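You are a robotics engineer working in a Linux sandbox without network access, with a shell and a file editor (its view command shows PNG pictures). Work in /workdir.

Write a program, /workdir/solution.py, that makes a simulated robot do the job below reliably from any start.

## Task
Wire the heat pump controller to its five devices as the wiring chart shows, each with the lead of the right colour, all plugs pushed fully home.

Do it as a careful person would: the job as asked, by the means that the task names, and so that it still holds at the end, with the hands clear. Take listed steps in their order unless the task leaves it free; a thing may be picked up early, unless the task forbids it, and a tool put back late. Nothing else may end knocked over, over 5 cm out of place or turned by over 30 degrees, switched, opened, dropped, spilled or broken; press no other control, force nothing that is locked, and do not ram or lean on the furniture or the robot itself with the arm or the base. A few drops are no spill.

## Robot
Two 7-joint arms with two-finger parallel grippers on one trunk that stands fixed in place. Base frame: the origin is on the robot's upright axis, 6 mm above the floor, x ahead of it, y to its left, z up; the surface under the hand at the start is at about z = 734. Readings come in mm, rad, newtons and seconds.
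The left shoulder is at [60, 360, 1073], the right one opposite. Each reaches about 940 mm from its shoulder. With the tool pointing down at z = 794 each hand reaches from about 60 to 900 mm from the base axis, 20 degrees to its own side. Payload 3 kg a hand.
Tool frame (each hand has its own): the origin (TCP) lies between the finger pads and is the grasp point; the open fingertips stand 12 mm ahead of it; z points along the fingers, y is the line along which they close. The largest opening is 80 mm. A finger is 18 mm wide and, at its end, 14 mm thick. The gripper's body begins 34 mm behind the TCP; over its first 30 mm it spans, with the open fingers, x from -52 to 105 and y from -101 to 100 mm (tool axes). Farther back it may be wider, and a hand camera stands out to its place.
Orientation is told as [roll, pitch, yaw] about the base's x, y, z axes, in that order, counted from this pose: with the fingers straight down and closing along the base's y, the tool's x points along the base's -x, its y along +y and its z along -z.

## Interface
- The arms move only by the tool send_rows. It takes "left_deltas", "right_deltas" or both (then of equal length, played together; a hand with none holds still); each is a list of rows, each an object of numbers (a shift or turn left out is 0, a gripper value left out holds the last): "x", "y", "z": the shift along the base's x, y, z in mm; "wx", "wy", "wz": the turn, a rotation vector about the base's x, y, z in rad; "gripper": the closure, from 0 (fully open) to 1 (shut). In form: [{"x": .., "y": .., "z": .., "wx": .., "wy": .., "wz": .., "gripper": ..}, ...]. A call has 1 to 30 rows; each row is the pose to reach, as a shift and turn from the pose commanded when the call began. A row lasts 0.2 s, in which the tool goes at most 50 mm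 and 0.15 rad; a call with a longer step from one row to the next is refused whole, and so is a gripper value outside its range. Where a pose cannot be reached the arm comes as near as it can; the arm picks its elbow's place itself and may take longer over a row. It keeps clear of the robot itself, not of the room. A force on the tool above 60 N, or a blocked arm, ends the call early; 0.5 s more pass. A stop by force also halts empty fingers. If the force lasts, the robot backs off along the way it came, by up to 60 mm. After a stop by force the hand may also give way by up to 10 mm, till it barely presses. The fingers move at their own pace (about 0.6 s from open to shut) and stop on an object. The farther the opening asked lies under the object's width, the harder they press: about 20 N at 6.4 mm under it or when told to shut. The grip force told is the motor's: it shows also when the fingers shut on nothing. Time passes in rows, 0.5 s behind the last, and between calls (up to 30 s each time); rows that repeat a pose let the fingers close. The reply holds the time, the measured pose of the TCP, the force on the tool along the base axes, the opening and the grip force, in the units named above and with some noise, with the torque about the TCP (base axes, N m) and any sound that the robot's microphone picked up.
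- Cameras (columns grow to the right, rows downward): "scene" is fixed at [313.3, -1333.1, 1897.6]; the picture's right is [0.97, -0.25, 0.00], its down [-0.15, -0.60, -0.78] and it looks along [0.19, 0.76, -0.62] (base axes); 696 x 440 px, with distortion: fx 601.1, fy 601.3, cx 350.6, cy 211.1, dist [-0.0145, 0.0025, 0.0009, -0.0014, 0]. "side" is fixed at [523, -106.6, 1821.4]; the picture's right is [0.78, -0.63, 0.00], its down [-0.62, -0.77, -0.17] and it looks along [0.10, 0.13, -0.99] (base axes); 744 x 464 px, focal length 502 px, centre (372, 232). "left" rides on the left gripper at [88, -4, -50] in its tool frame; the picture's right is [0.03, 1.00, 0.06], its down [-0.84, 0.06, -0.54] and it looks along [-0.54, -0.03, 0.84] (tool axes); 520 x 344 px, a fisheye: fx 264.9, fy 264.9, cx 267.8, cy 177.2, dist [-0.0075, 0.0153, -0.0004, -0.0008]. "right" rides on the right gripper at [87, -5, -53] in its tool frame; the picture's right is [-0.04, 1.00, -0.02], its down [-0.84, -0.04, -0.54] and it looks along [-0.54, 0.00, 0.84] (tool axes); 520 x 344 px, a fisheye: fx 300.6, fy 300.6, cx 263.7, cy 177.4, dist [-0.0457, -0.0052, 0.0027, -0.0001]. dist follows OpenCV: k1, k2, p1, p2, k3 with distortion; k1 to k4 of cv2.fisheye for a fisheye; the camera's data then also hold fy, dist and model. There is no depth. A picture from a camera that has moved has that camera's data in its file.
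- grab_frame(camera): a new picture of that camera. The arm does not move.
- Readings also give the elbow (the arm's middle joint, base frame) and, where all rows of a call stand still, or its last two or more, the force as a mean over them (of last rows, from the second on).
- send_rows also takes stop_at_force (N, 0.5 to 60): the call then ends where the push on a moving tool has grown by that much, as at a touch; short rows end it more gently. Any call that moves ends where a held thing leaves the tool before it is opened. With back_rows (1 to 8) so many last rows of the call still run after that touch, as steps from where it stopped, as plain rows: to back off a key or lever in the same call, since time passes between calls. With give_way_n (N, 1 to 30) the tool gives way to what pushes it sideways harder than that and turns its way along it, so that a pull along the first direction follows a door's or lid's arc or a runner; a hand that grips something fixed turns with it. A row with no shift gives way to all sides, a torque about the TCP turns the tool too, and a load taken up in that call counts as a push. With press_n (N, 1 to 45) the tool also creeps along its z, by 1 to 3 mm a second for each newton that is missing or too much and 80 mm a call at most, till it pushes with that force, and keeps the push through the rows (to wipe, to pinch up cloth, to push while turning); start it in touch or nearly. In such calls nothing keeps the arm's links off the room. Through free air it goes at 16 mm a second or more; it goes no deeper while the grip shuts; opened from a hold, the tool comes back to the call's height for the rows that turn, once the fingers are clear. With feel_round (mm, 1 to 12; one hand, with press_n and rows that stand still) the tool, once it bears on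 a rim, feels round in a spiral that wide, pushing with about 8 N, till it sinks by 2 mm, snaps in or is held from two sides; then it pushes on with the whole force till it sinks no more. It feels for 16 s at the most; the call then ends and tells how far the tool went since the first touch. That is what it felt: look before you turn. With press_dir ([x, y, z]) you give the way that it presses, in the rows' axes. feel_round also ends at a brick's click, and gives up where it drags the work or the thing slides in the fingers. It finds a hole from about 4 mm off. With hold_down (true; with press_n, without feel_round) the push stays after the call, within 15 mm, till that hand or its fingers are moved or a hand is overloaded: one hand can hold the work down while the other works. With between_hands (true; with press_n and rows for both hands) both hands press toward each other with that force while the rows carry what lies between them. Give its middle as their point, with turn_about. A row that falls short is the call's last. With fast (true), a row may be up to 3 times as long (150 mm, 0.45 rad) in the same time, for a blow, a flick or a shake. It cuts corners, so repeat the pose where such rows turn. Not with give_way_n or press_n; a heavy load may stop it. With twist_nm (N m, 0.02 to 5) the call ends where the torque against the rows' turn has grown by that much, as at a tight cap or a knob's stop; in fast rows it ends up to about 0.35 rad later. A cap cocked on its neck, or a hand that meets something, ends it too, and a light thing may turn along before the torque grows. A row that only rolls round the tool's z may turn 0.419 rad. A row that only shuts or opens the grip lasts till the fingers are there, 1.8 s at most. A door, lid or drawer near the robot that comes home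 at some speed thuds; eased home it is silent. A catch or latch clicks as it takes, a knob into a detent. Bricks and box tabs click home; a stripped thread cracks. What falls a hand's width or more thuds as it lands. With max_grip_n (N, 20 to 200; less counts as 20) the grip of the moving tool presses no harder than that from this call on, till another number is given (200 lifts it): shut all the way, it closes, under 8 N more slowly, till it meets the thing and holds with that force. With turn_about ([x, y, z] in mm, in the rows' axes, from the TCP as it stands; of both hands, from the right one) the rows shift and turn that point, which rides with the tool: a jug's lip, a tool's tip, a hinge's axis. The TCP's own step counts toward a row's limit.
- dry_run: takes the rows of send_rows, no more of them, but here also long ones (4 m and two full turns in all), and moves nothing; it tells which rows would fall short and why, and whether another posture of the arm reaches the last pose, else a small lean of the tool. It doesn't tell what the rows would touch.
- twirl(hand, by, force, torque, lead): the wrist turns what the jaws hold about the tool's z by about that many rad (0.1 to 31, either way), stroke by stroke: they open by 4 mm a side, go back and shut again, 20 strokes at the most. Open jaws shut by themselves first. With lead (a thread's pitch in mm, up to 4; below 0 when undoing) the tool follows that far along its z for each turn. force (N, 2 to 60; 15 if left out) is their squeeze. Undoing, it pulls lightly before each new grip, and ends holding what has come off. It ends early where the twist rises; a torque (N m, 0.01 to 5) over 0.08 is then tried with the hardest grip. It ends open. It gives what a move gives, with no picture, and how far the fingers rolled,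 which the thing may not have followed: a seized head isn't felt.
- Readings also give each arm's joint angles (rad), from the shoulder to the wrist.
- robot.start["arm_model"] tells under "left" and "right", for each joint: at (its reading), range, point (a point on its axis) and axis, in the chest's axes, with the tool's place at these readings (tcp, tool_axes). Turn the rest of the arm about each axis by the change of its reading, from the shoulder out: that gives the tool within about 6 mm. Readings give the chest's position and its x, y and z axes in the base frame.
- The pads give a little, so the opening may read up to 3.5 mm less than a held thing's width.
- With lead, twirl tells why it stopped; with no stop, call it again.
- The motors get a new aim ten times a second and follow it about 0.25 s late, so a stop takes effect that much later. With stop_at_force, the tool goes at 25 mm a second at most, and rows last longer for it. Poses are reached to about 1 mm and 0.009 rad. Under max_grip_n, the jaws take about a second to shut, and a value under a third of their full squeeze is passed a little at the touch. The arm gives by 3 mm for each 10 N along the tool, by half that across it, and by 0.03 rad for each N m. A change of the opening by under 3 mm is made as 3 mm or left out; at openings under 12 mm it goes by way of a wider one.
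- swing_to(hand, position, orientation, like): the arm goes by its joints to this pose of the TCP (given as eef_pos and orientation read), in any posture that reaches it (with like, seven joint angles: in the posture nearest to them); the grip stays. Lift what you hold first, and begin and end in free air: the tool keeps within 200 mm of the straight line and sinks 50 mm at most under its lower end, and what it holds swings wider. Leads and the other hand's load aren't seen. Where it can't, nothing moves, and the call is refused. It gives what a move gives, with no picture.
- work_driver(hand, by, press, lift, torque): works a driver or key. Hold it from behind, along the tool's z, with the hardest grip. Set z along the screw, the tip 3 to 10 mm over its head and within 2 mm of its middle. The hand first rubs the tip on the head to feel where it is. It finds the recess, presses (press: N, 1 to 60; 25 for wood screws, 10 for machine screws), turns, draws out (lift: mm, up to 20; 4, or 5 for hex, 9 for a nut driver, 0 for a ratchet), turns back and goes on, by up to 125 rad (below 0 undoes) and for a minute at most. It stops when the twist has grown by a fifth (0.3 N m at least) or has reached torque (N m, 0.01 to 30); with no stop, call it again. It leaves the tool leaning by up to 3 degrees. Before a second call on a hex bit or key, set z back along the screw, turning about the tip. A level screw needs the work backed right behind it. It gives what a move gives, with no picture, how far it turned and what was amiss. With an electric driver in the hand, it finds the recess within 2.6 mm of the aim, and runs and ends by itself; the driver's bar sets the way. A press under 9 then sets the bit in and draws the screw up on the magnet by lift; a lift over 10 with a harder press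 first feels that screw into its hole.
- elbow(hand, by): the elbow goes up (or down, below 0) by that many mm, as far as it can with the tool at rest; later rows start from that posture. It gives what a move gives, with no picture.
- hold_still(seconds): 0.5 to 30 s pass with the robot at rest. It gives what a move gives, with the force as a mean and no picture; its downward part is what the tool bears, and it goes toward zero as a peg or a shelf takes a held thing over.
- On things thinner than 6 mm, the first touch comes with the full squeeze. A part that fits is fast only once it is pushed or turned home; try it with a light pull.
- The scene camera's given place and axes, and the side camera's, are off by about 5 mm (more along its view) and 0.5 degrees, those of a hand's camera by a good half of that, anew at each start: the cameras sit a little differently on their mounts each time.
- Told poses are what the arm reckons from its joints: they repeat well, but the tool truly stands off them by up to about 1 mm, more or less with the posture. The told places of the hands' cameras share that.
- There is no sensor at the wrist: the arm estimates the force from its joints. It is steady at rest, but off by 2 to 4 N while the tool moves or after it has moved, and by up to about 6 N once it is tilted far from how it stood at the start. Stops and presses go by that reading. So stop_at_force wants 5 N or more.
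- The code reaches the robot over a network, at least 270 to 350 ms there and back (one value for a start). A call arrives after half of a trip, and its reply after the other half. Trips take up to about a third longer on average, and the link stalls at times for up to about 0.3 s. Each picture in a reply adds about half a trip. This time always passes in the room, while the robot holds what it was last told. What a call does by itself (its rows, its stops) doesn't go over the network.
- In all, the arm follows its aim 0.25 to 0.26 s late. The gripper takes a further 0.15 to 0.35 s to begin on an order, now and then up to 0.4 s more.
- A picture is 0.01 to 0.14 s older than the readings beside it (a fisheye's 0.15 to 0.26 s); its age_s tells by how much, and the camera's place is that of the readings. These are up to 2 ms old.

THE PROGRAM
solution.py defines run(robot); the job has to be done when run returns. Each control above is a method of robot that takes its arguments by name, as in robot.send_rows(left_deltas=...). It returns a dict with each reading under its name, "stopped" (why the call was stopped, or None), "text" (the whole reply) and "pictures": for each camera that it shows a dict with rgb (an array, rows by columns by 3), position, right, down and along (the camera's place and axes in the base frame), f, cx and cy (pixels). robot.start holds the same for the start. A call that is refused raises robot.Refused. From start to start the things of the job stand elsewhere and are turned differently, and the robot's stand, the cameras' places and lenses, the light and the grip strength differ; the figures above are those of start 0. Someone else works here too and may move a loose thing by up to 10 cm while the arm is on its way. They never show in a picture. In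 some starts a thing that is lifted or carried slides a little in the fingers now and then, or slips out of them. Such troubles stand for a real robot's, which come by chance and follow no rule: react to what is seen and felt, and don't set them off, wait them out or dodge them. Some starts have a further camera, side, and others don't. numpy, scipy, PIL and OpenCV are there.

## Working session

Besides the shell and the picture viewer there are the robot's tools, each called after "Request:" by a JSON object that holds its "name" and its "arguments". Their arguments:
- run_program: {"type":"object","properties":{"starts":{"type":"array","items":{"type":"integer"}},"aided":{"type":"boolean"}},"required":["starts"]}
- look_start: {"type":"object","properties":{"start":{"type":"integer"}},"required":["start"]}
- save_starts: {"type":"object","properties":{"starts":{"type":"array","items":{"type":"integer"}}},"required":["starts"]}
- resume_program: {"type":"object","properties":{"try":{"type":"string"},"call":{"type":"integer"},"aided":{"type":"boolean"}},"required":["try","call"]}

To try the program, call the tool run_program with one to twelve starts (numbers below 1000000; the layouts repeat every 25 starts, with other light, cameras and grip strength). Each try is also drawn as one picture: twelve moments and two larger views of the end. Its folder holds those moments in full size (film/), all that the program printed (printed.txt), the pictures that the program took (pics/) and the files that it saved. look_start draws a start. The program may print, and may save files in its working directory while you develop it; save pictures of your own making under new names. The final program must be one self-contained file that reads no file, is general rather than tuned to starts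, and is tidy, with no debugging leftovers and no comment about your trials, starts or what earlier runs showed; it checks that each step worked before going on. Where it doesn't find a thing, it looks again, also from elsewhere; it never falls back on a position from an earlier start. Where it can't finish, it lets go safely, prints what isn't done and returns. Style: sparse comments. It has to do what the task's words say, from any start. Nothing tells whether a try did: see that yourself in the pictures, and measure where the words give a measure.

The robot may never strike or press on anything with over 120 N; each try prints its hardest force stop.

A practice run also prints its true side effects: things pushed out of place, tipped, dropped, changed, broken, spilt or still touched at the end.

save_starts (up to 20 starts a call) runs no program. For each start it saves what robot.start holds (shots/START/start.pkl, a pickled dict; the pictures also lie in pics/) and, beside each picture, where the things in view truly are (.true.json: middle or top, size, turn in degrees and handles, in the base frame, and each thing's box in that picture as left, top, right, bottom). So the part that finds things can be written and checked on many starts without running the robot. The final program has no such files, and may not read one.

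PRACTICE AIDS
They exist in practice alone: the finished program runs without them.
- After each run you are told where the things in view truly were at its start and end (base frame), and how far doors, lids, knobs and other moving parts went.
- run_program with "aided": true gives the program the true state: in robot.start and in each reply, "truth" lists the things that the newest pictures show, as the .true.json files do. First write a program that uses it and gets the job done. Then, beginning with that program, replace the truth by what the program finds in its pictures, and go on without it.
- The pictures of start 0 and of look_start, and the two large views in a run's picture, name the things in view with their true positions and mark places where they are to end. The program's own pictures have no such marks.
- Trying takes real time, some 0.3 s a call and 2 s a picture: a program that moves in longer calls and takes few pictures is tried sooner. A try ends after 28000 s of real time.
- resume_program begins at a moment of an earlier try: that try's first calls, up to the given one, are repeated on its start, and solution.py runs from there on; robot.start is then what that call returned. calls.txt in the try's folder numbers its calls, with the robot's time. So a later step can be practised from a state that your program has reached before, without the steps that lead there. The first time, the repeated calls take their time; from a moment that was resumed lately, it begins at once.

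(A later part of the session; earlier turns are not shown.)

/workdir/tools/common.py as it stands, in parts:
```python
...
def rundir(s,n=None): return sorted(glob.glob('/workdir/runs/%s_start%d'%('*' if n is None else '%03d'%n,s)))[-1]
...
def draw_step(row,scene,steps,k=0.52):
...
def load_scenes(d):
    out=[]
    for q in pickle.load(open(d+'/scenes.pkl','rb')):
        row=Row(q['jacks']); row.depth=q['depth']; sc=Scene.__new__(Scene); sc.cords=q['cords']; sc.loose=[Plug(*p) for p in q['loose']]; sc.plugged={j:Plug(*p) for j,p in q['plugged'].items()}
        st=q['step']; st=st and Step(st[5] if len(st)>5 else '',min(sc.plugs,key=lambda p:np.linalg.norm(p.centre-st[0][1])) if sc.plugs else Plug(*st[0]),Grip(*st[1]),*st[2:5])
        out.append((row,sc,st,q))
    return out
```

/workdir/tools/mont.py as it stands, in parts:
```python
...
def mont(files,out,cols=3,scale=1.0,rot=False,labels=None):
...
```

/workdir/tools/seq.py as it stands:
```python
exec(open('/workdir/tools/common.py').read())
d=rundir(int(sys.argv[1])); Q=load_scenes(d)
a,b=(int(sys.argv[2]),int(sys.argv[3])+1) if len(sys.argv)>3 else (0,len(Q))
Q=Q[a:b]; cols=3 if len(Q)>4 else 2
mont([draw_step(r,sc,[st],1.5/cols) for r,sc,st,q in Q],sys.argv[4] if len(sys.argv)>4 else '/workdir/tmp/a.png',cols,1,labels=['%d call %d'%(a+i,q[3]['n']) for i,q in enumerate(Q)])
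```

View /workdir/tmp/a.png

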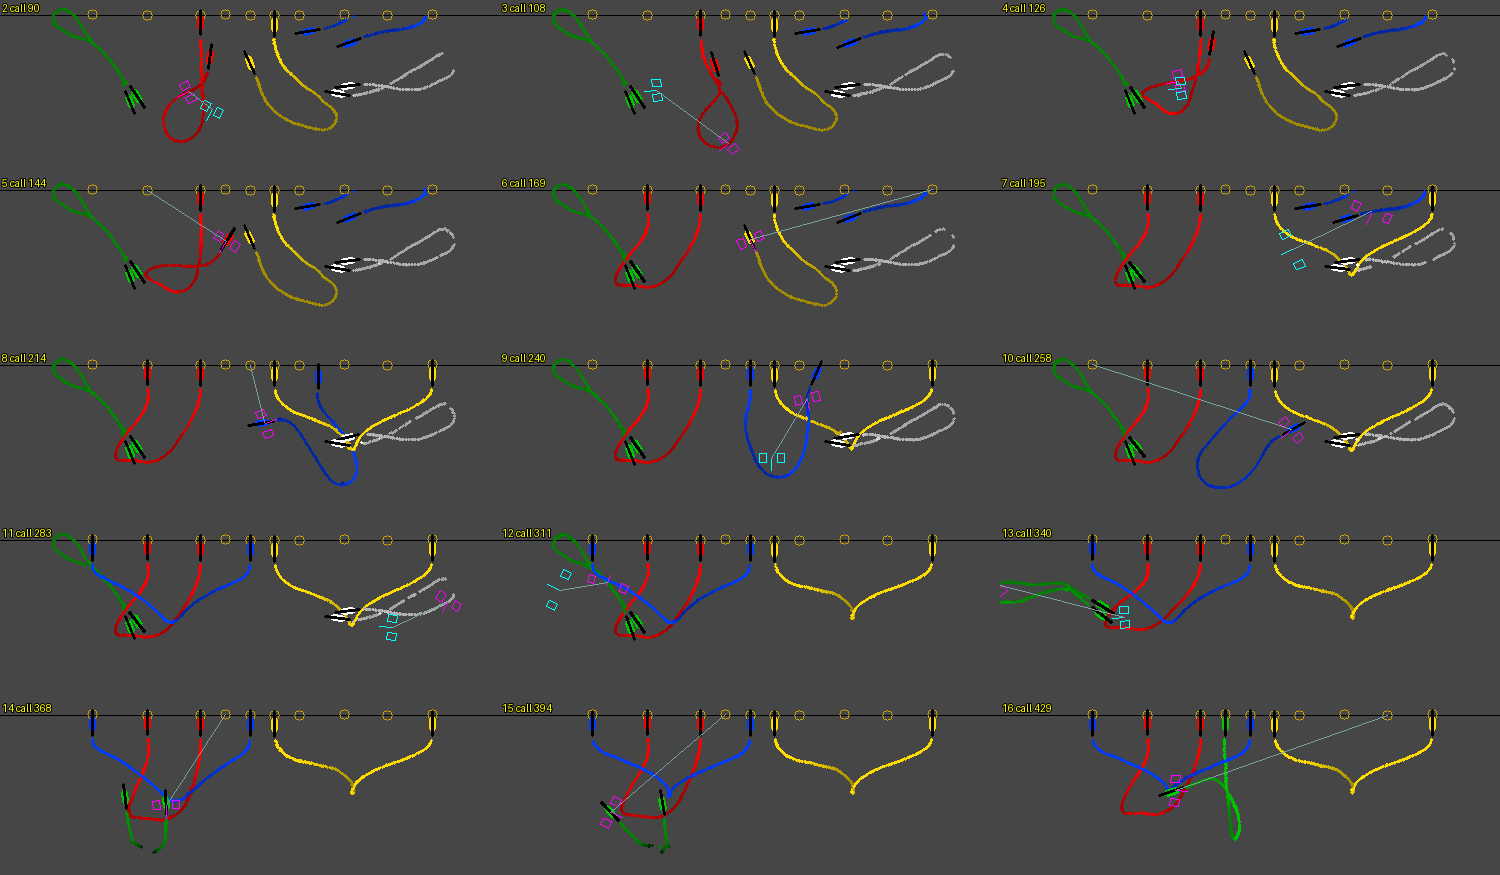

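```bash
cd /workdir && python3 tools/seq.py 0 4 18 tmp/a.png; cat > tmp/w5.py <<'E'
exec(open('/workdir/tools/common.py').read())
ims=[];labs=[]
for a in sys.argv[2:]:
    s,ks=a.split(':'); Q=load_scenes(rundir(int(s)))
    for k in map(int,ks.split(',')):
        r,sc,st,q=Q[k]; ims.append(draw_step(r,sc,[st],0.5)); labs.append('%s/%d'%(s,k))
mont(ims,sys.argv[1],3,1,labels=labs)
E
cp tmp/w5.py tools/maps.py; python3 tools/maps.py tmp/b.png 8:0,1,2,4,5,10,11,12,32 13:12,18,42 23:2,3,4
```

```text
(no output)
```

View /workdir/tmp/a.png

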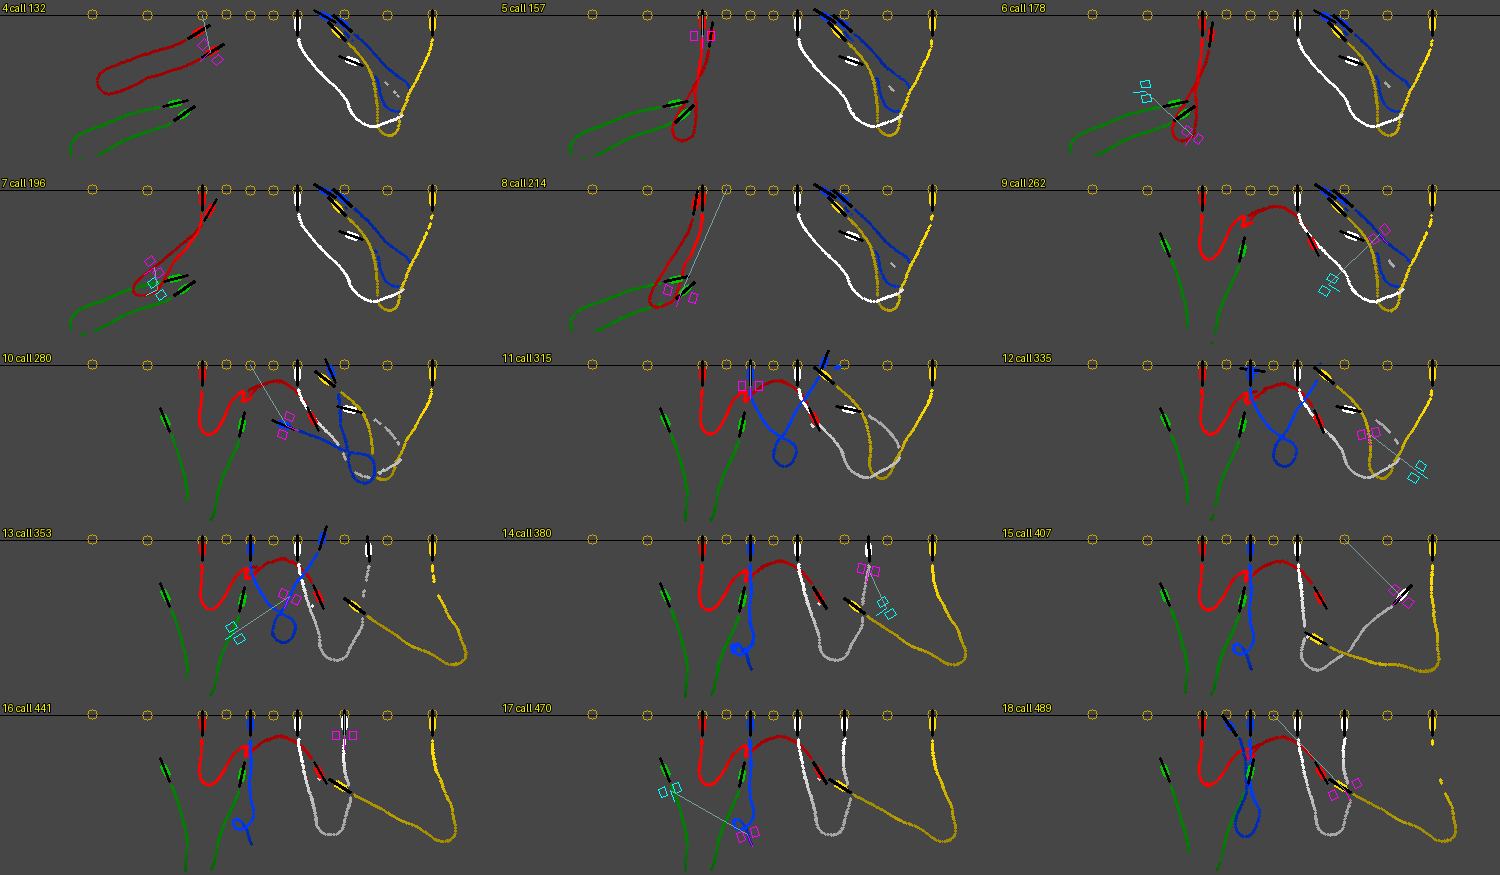

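View /workdir/tmp/b.png

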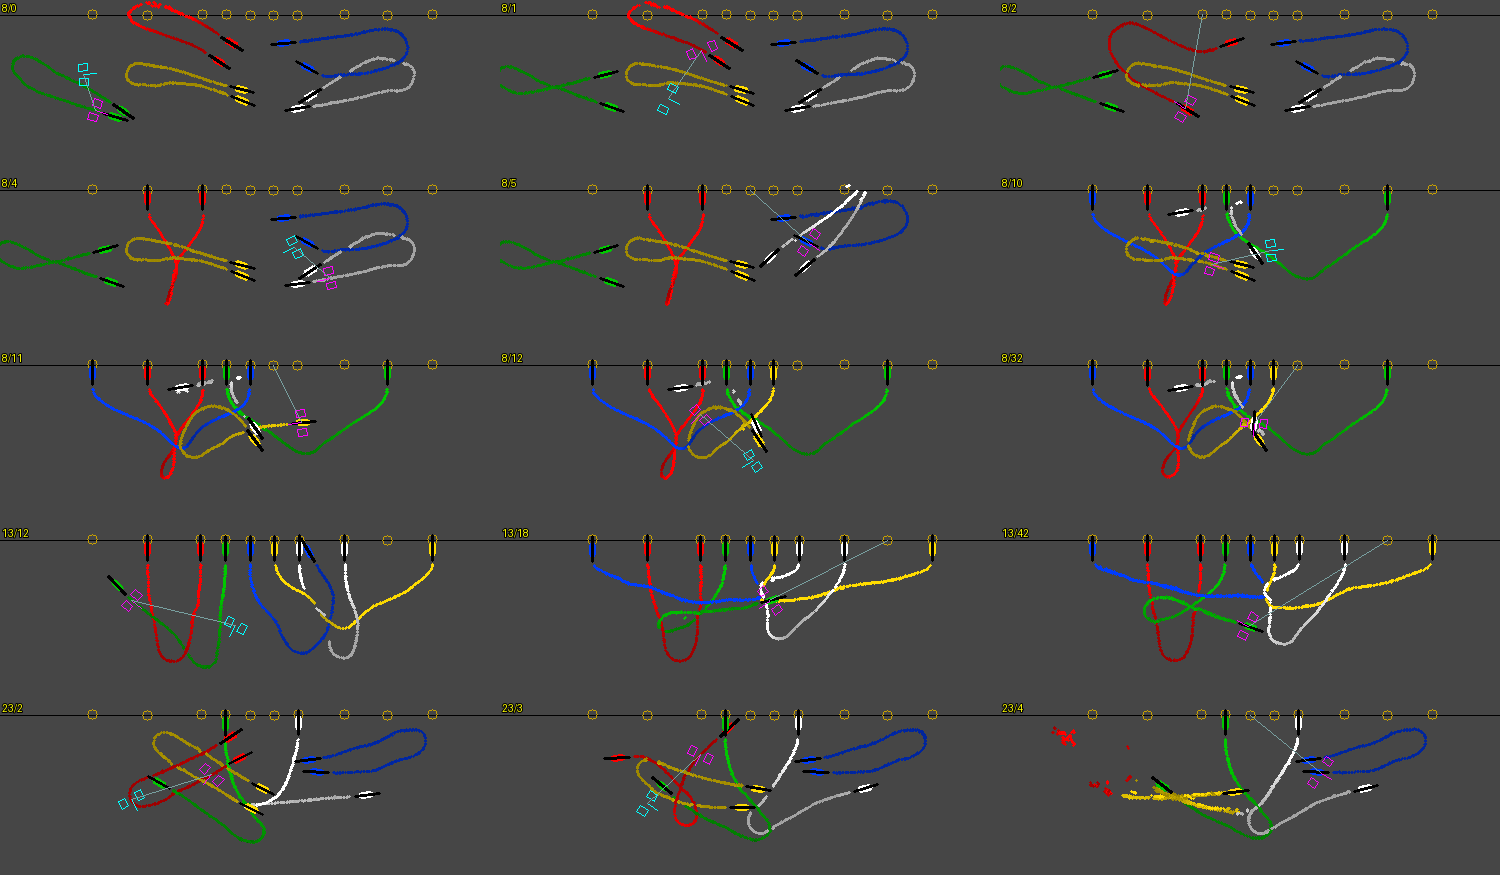

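```bash
cd /workdir && wc -l src/*.py && ls tools tmp runs 2>/dev/null | head -150
```

```text
  115 src/a_geom.py
  176 src/b_jacks.py
   99 src/c_chart.py
  272 src/d_leads.py
  127 src/e_arms.py
  269 src/f_plan.py
  260 src/g_job.py
 1318 total
runs:
003_start0
004_start0
005_start0
005_start10
005_start14
005_start18
005_start20
005_start3
005_start7
005_start8
006_start3
007_start3
008_start3
009_start0
009_start10
009_start11
009_start13
009_start14
009_start16
009_start2
009_start22
009_start23
009_start24
009_start31
009_start8
010_start0
010_start23
010_start31
011_start0
011_start13
011_start8
012_start0
012_start11
012_start13
012_start23
012_start31
012_start8

tmp:
a.png
b.png
ba.pkl
exp1.py
extra.py
inhand.pkl
src_010
survey.pkl
v1.py
v2.py
v3.py
v4.py
v5.py
v6.py
v7.py
v8.py
w1.py
w2.py
w3.py
w4.py
w5.py

tools:
brief.sh
build.sh
common.py
debug_tail.py
explore_head.py
inhand.py
maps.py
mont.py
pushes.py
resume.py
seated.py
seq.py
t_jacks.py
trace.py
```

```bash
cd /workdir && cat src/g_job.py src/e_arms.py
```

```text
# ---------------------------------------------------------------- the job

CARRY_HEIGHT = 240.0
SEATING_FORCE = 27.0
PIN_LENGTH = 9.2
MOST_STEPS = 45


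class Unfinished(Exception):
    """The job cannot be taken any further."""


class Job:
    def __init__(self, robot):
        self.arms = Arms(robot)
        self.row = self.wiring = self.scene = None
        self.seated = {}

    def view_pairs(self, place, pairs):
        """Pictures from mirrored poses; while one hand is near the middle, the other keeps outside."""
        views = []
        for inner, outer in pairs:
            for near, far in (HANDS, HANDS[::-1])[:1 if inner == outer else 2]:
                views += self.arms.look_from({near: place(SIDE[near], *inner), far: place(SIDE[far], *outer)})
        return views

    def before_row(self, sign, gap, side, height, yaw, lean):
        return pose(self.row.point(gap, sign * side, height), self.row.yaw + sign * yaw, lean)

    def find_row(self):
        def in_room(sign, x, y, z, yaw, lean):
            return pose([x, sign * y, z], sign * yaw, lean)

        def gather(new):
            for view in new:
                view.rings = spot_rings(view)
            views.extend(new)
            return find_jacks(views)

        views = []
        for shift in (0, 35, -35):
            wide = (560 + shift, 330, 1020, 0, 0.4)
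            jacks = gather(self.view_pairs(in_room, [
                (wide, wide), ((590, 70 + shift, 1030, 0, 0.75), (610, 360 + shift, 960 + shift, -0.5, 0.3))]))
            if len(jacks) < 8:
                continue
            self.row = Row(jacks)
            jacks = gather(self.view_pairs(self.before_row, [
                ((130, 50 + shift, 160, 0.7, 0.3), (130, 340 + shift, 160, -0.7, 0.3)),
                ((120, 130 + shift, 150, -0.9, 0.2), (120, 280 + shift, 130, 0, 0.45)),
                ((80, 100 + shift, 130, 0, 0.05), (70, 300 + shift, 170, 0, -0.15))]))
            if len(jacks) >= 10:
                mounts, jacks = calibrate(views, jacks)
                if len(jacks) == 10:
                    self.arms.mounts, self.row = mounts, Row(jacks)
                    return [view.remounted(mounts[view.hand]) for view in views]
        raise Unfinished("the ten jacks were not found")

    def look_at_table(self):
        """Finds the leads; where a plug is missing, it looks from more places."""
        top, edge, views = (70, 230, 215, 0, -0.36), (235, 250, 200, 0, -0.1), []
        for pairs in ([(top, top), ((200, 100, 230, 0, 0.0), (135, 380, 220, 0, -0.15))],
                      [(edge, edge), ((50, 50, 190, 0, -0.25), (130, 470, 200, -0.4, 0.0))]):
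            views += [classify(view, self.row) for view in self.view_pairs(self.before_row, pairs)]
            self.row.depth = self.row.depth or table_depth(views, self.row)
            self.scene = Scene(views, self.row, self.wiring)
            if len(self.scene.plugs) == len(self.row.jacks):
                break
        gaps = {jack: self.row.gap(plug.centre) for jack, plug in self.scene.plugged.items()}
        self.seated = {jack: gap or gaps[jack] for jack, gap in self.seated.items()
                       if jack in gaps and (gap is None or gaps[jack] < gap + 1.5)}

    def above(self, start, height, gap=-np.inf):
        """The pose brought to a height over the table, and at least so far from the faces."""
        back = max(gap - self.row.gap(start[:3]), 0)
        return shifted(start, (self.row.table + height - start[2]) * UP - back * self.row.normal)

    def height(self, hand):
        return self.arms.aim[hand][2] - self.row.table

    def still_there(self, step):
        view = classify(self.arms.look(step.grip.hand), self.row)
        if step.grip.length:
            spots = grid(step.grip.point, direction(0), direction(np.pi / 2), np.arange(-2, 3), np.arange(-2, 3))
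            return view.sample(spots, view.layers[COLOURS.index(step.plug.colour)] - view.layers[SHOWN]).max() > -0.6
        centres = step.plug.centre + np.array(list(itertools.product((-2, -1, 0, 1, 2), (-2, -1, 0, 1, 2), (0,))))
        scores = plug_scores([view], self.row, step.plug.colour, centres, np.tile(step.plug.axis, (len(centres), 1)))
        note('  pre-grasp score', scores.max().round(2), centres[scores.argmax()] - step.plug.centre)
        return scores.max() > 0.45 * step.plug.score

    def pick(self, step):
        arms, grip, hand = self.arms, step.grip, step.grip.hand
        idle = HANDS[1 - HANDS.index(hand)]
        height = grip.pose[2] - self.row.table
        way_in = [within_reach(hand, self.above(grip.pose, 170, 115)), self.above(grip.pose, max(height + 40, 115))]
        if not arms.move_together({hand: way_in, idle: [rest_pose(idle)]}, opening=grip.opening, rest=2):
            return False
        if not self.still_there(step) or not arms.move(hand, self.above(grip.pose, height + 22), step=13):
            return False
        if not arms.move(hand, grip.pose, step=5, rest=0, stop_at_force=18, touching=True):
            note('  touched early', arms.aim[hand][2] - grip.pose[2], arms.force(hand))
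            if arms.aim[hand][2] > grip.pose[2] + 4:
                return False
        note('  down', arms.measured(hand) - grip.pose, arms.force(hand), arms.opening(hand))
        arms.move(hand, opening=0, rest=2, touching=True)
        note('  gripped', arms.opening(hand))
        if grip.length:
            return 0.5 < arms.opening(hand) < 11
        return abs(arms.opening(hand) - 13.3 * self.row.scale) < 2.2

    def lift(self, step, goal, height):
        """The way up and across to above a goal, high enough to keep the cord off the other leads."""
        hand = step.grip.hand
        start = self.arms.aim[hand]
        way = [self.above(start, max(self.height(hand) + 30, 70))]
        for corner in (start, goal):
            corner = self.above(corner, 0, 70 if height > 150 else 115)
            top = height
            for mate in self.scene.plugged.values():
                if mate.colour == step.plug.colour:
                    span = np.linalg.norm((corner[:3] - mate.centre + 30 * mate.axis)[:2])
                    top = min(top, 45 + np.sqrt(max((CORD_LENGTH - 70 - abs(step.grip.length)) ** 2 - span ** 2, 0)))
            way.append(within_reach(hand, self.above(corner, max(top, self.height(hand) + 30, 75), 115 * (top < 110))))
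        return way

    def let_go(self, hand, opening):
        arms = self.arms
        arms.move(hand, opening=max(opening, arms.opening(hand) + 6), rest=2, touching=True)
        start = arms.aim[hand]
        arms.move(hand, self.above(shifted(start, arms.measured(hand)[:3] - start[:3]), self.height(hand) + 8),
                  self.above(start, max(self.height(hand) + 20, 110), self.row.gap(start[:3]) + 8),
                  self.above(start, max(self.height(hand), 190), 115), step=35)

    def put_back(self, hand):
        """Lowers what the hand still holds onto the middle of the table."""
        arms, row = self.arms, self.row
        if arms.opening(hand) > 1 and self.height(hand) > 32:
            start = arms.aim[hand]
            spot = shifted(start, (row.gap(start[:3]) - row.depth / 2) * row.normal)
            arms.move(hand, self.above(spot, max(self.height(hand), 75)), self.above(spot, 50), step=20)
            arms.move(hand, self.above(spot, 20), step=5, stop_at_force=18, touching=True)

    def lay_down(self, step):
        hand, length, target = step.grip.hand, abs(step.grip.length), step.target
        ahead = step.grip.length * direction(target[5])
        change = target - step.grip.pose
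        height = min(max(length + 45, 50 + 0.5 * np.linalg.norm(change[:3]) + 70 * abs(change[5])), CARRY_HEIGHT)
        way = self.lift(step, shifted(target, 0.85 * ahead), height)
        way += [self.above(shifted(target, 0.8 * ahead), min(max(length + 10, 60), way[-1][2] - self.row.table)),
                self.above(shifted(target, 0.25 * ahead), max(0.6 * length, 50))]
        return self.arms.move(hand, *way, step=25, rest=0) and self.arms.move(hand, target, step=12)

    def haul_in(self, step):
        hand, start = step.grip.hand, self.arms.aim[step.grip.hand]
        root = step.plug.centre - 25 * step.plug.axis
        radius = min(abs(step.grip.length) - 50, 220)
        outward = heading(start[:3] - root)
        way = [self.above(start, max(self.height(hand) + 20, 45))]
        for rise in (0.6, 1.2, np.pi / 2 + np.arcsin(min(45 / radius, 1)) * (abs(step.grip.length) < 280)):
            way.append(within_reach(hand, pose(root + radius * direction(outward, rise), start[5])))
        way.append(self.above(pose(root + radius * unit(way[-1][:3] + step.target[:3] - 2 * root), start[5]), 170, 90))
        return self.arms.move(hand, *way, self.above(step.target, 60), step.target, step=12)

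    def press_in(self, hand, home, force):
        """Pushes on in short moves. Tells whether the plug took the force before the fingers slid past home."""
        arms, normal = self.arms, self.row.normal
        for _ in range(8):
            push = -arms.force(hand) @ normal
            note('    at %.1f force %.1f' % ((arms.measured(hand) - home)[:3] @ normal, push), arms.sounds)
            if push > force or (arms.measured(hand) - home)[:3] @ normal > 5:
                break
            arms.move(hand, shifted(arms.aim[hand], min((force + 6 - push) / 5, 4) * normal), step=2, touching=True)
        return -arms.force(hand) @ normal > force

    def latched(self):
        return self.arms.sounds[-1:] == ["snap"]

    def plug_in(self, step):
        arms, hand, row, grip = self.arms, step.grip.hand, self.row, step.grip
        seat = row.jacks[step.jack] - HOME_GAP * row.scale * row.normal
        level = pose(seat, row.yaw, -grip.pose[4] - step.plug.rise)
        expected = tool_axes(*level[3:]) @ ((grip.point - grip.pose[:3]) @ tool_axes(*grip.pose[3:]) * [1, 0, 1])
        skew = wrap(grip.pose[5] - heading(step.plug.axis))
        expected += ((step.plug.centre - grip.point) @ step.plug.axis + 0.5 + 9 * skew ** 2) * row.normal
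        ready = shifted(level, -expected - 26 * row.normal)
        way = self.lift(step, ready, CARRY_HEIGHT) + [self.above(ready, 95, 60)]
        if not arms.move(hand, *way, step=25, rest=0):
            return False
        for trust, force in ((0.6, SEATING_FORCE), (1.0, 1.4 * SEATING_FORCE), (0.0, 1.4 * SEATING_FORCE)):
            if not arms.move(hand, ready, step=10, rest=2) or arms.opening(hand) < 10:
                return False
            guess = Plug(step.plug.colour, arms.measured(hand)[:3] + expected, row.normal)
            seen = held_plug(arms.look(hand), row, guess)
            note('inhand %.2f' % seen.score, (seen.centre - guess.centre) @ np.c_[row.normal, -row.right, UP], np.degrees(seen.axis[2]).round(1), arms.force(hand))
            share = trust * (seen.score > 0.6)
            home = shifted(level, -expected - share * (seen.centre - guess.centre))
            aimed = shifted(home, -share * 28 * seen.axis[2] * UP)
            arms.sounds.clear()
            arms.move(hand, shifted(aimed, -16 * row.normal), step=5)
            arms.move(hand, shifted(aimed, -6 * row.normal), shifted((aimed + home) / 2, -3.5 * row.normal),
                      step=2.5, touching=True)
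            entered = (arms.measured(hand) - home)[:3] @ row.normal + PIN_LENGTH
            if -arms.force(hand) @ row.normal > 7 and not self.latched() and (entered < 2.2 or force > SEATING_FORCE):
                note('    missed', entered, arms.force(hand))
                arms.move(hand, shifted(aimed, (entered - PIN_LENGTH - 2) * row.normal), step=4)
                arms.feel_for_hole(hand, row.normal)
            if not self.press_in(hand, home, force):
                return True
            if self.latched():
                self.seated[step.jack] = None
                return True
        arms.move(hand, ready, step=10)
        return False

    def push_home(self, step):
        hand, row = step.grip.hand, self.row
        short = (row.jacks[step.jack] - step.plug.centre) @ row.normal - HOME_GAP * row.scale
        home = shifted(step.grip.pose, (short + 2.5) * row.normal)
        if self.press_in(hand, home, 1.25 * SEATING_FORCE) and (home - self.arms.measured(hand))[:3] @ row.normal < 2.5:
            self.seated[step.jack] = None
        return step.jack in self.seated

    def take(self, step):
        picked = self.pick(step)
        done = picked and getattr(self, step.action)(step)
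        if picked and not done and step.action != "push_home":
            self.put_back(step.grip.hand)
        self.let_go(step.grip.hand, 20 if step.grip.length else 26)
        return done

    def wire_up(self):
        setbacks, last = [], None
        for _ in range(MOST_STEPS):
            self.look_at_table()
            unseated = [jack for jack in self.scene.plugged if jack not in self.seated]
            step = Planner(self.row, self.wiring, self.scene, setbacks).next_step(unseated, last)
            note('scene', self, self.scene, step)
            if step is None:
                break
            done = self.take(step)
            note('  done' if done else '  FAILED')
            last = step.plug.colour if done else None
            if not done or step.jack is None:
                setbacks.append(step)

    def work(self):
        views = self.find_row()
        self.wiring = read_chart(views, self.row)
        self.wire_up()


def run(robot):
    job = Job(robot)
    try:
        job.work()
    except Unfinished as reason:
        print("Not done:", reason)
    job.arms.move_together({hand: [rest_pose(hand)] for hand in HANDS})


# ---------------------------------------------------------------- arms

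SIDE = {"left": 1, "right": -1}
FULL_OPENING = 80.0
POSE_TOLERANCE = np.repeat([1.5, 0.015], 3)


def pose(position, yaw=0.0, lean=0.0):
    """Position, roll, pitch and yaw; with a lean above 0 the fingers point forward."""
    return np.r_[position, 0.0, -lean, yaw]


def shifted(start, shift):
    return start + np.r_[shift, 0, 0, 0]


def rest_pose(hand):
    return pose([470, 480 * SIDE[hand], 1040])


def reach(hand, poses):
    """The poses with their yaw brought into the wrist's range, and how many mm the arm has to spare."""
    poses = np.array(poses, float, ndmin=2)
    fingers = tool_axes(*poses[:, 3:].T)[:, :, 2]
    flange = poses[:, :3] - 207 * fingers - [60, 360 * SIDE[hand], 1073]
    wrist = flange - 88 * unit(flange - fingers * (flange * fingers).sum(1, keepdims=True))
    middle = np.arctan2(flange[:, 1], flange[:, 0]) - SIDE[hand] * np.pi / 4
    poses[:, 5] = middle + wrap(poses[:, 5] - middle)
    return poses, np.where(abs(poses[:, 5] - middle) < 2.76, 697 - np.linalg.norm(wrist, axis=1), -100)


def within_reach(hand, goal):
    for _ in range(40):
        if reach(hand, goal)[1][0] < 5:
            goal = shifted(goal, 5 * unit([-150, 360 * SIDE[hand] - goal[1], 0]))
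    return goal


class Arms:
    """Moves the hands through absolute poses and takes pictures with their cameras."""

    def __init__(self, robot):
        self.robot = robot
        self.reply = robot.start
        self.aim = {hand: self.measured(hand, 0.0) for hand in HANDS}
        self.mounts = {hand: np.zeros(6) for hand in HANDS}
        self.sounds = []
        self.brackets = {}
        for hand in HANDS:
            view = View(robot.grab_frame(camera=hand)["pictures"][hand])
            self.brackets[hand] = (view.axes.T @ tool_axes(*self.aim[hand][3:]),
                                   (self.aim[hand][:3] - view.pos) @ view.axes)

    def measured(self, hand, near_yaw=None):
        now = np.r_[self.reply[hand + "_eef_pos"], self.reply[hand + "_orientation"]].astype(float)
        near_yaw = self.aim[hand][5] if near_yaw is None else near_yaw
        now[5] = near_yaw + wrap(now[5] - near_yaw)
        return now

    def force(self, hand):
        return np.array(self.reply[hand + "_wrist_force"], float)

    def opening(self, hand):
        return float(self.reply[hand + "_grip_width"])

    def send(self, **arguments):
        self.reply = self.robot.send_rows(**arguments)
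        self.sounds += re.findall("snap|pop", str(self.reply.get("heard")))

    def move(self, hand, *poses, **options):
        return self.move_together({hand: poses}, **options)

    def move_together(self, paths, opening=None, step=45.0, rest=1, touching=False, **options):
        """Runs each hand through its poses. Tells whether they got there unhindered."""
        tracks = {}
        for hand, poses in paths.items():
            track, last = [], self.aim[hand]
            for goal in poses:
                change = goal - last
                count = int(max(np.linalg.norm(change[:3]) / step, np.linalg.norm(change[3:]) / 0.125)) + 1
                track += [last + change * (k + 1) / count for k in range(count)]
                last = goal
            tracks[hand] = track or [last]
        length = max(map(len, tracks.values())) + rest
        for first in range(0, length, 24):
            rows = {}
            for hand, track in tracks.items():
                part = [track[min(k, len(track) - 1)] for k in range(first, min(first + 24, length))]
                rows[hand + "_deltas"] = [self._row(self.aim[hand], goal, opening) for goal in part]
            self.send(**rows, **options)
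            hindered = self.reply["stopped"] or "out of reach" in self.reply["text"]
            for hand, track in tracks.items():
                self.aim[hand] = track[min(first + 24, len(track)) - 1].copy()
                error = self.measured(hand) - self.aim[hand]
                if hindered:
                    self.aim[hand] += error
                elif not touching:
                    self.aim[hand] += error * np.where(abs(error) > POSE_TOLERANCE, 1.0, 0.25)
            if self.reply["stopped"]:
                return False
        return all((abs(self.aim[hand] - track[-1]) < 3 * POSE_TOLERANCE).all() for hand, track in tracks.items())

    def feel_for_hole(self, hand, way):
        self.send(**{hand + "_deltas": [{}] * 5}, press_n=12, press_dir=list(map(float, way)), feel_round=5)
        self.aim[hand] = self.measured(hand)

    @staticmethod
    def _row(start, goal, opening):
        change = np.r_[goal[:3] - start[:3], turn_between(tool_axes(*start[3:]), tool_axes(*goal[3:]))]
        row = dict(zip(("x", "y", "z", "wx", "wy", "wz"), map(float, change)))
        if opening is not None:
            row["gripper"] = float(np.clip(1 - opening / FULL_OPENING, 0, 1))
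        return row

    def look(self, hand):
        view = View(self.robot.grab_frame(camera=hand)["pictures"][hand])
        axes, offset = self.brackets[hand]
        view.hand, view.tool, view.tcp = hand, view.axes @ axes, view.pos + view.axes @ offset
        view.opening = self.opening(hand)
        return view.remounted(self.mounts[hand])

    def look_from(self, poses):
        paths = {hand: [within_reach(hand, goal)] for hand, goal in poses.items()}
        self.move_together(paths, opening=FULL_OPENING, rest=2)
        return [self.look(hand) for hand in poses]
```

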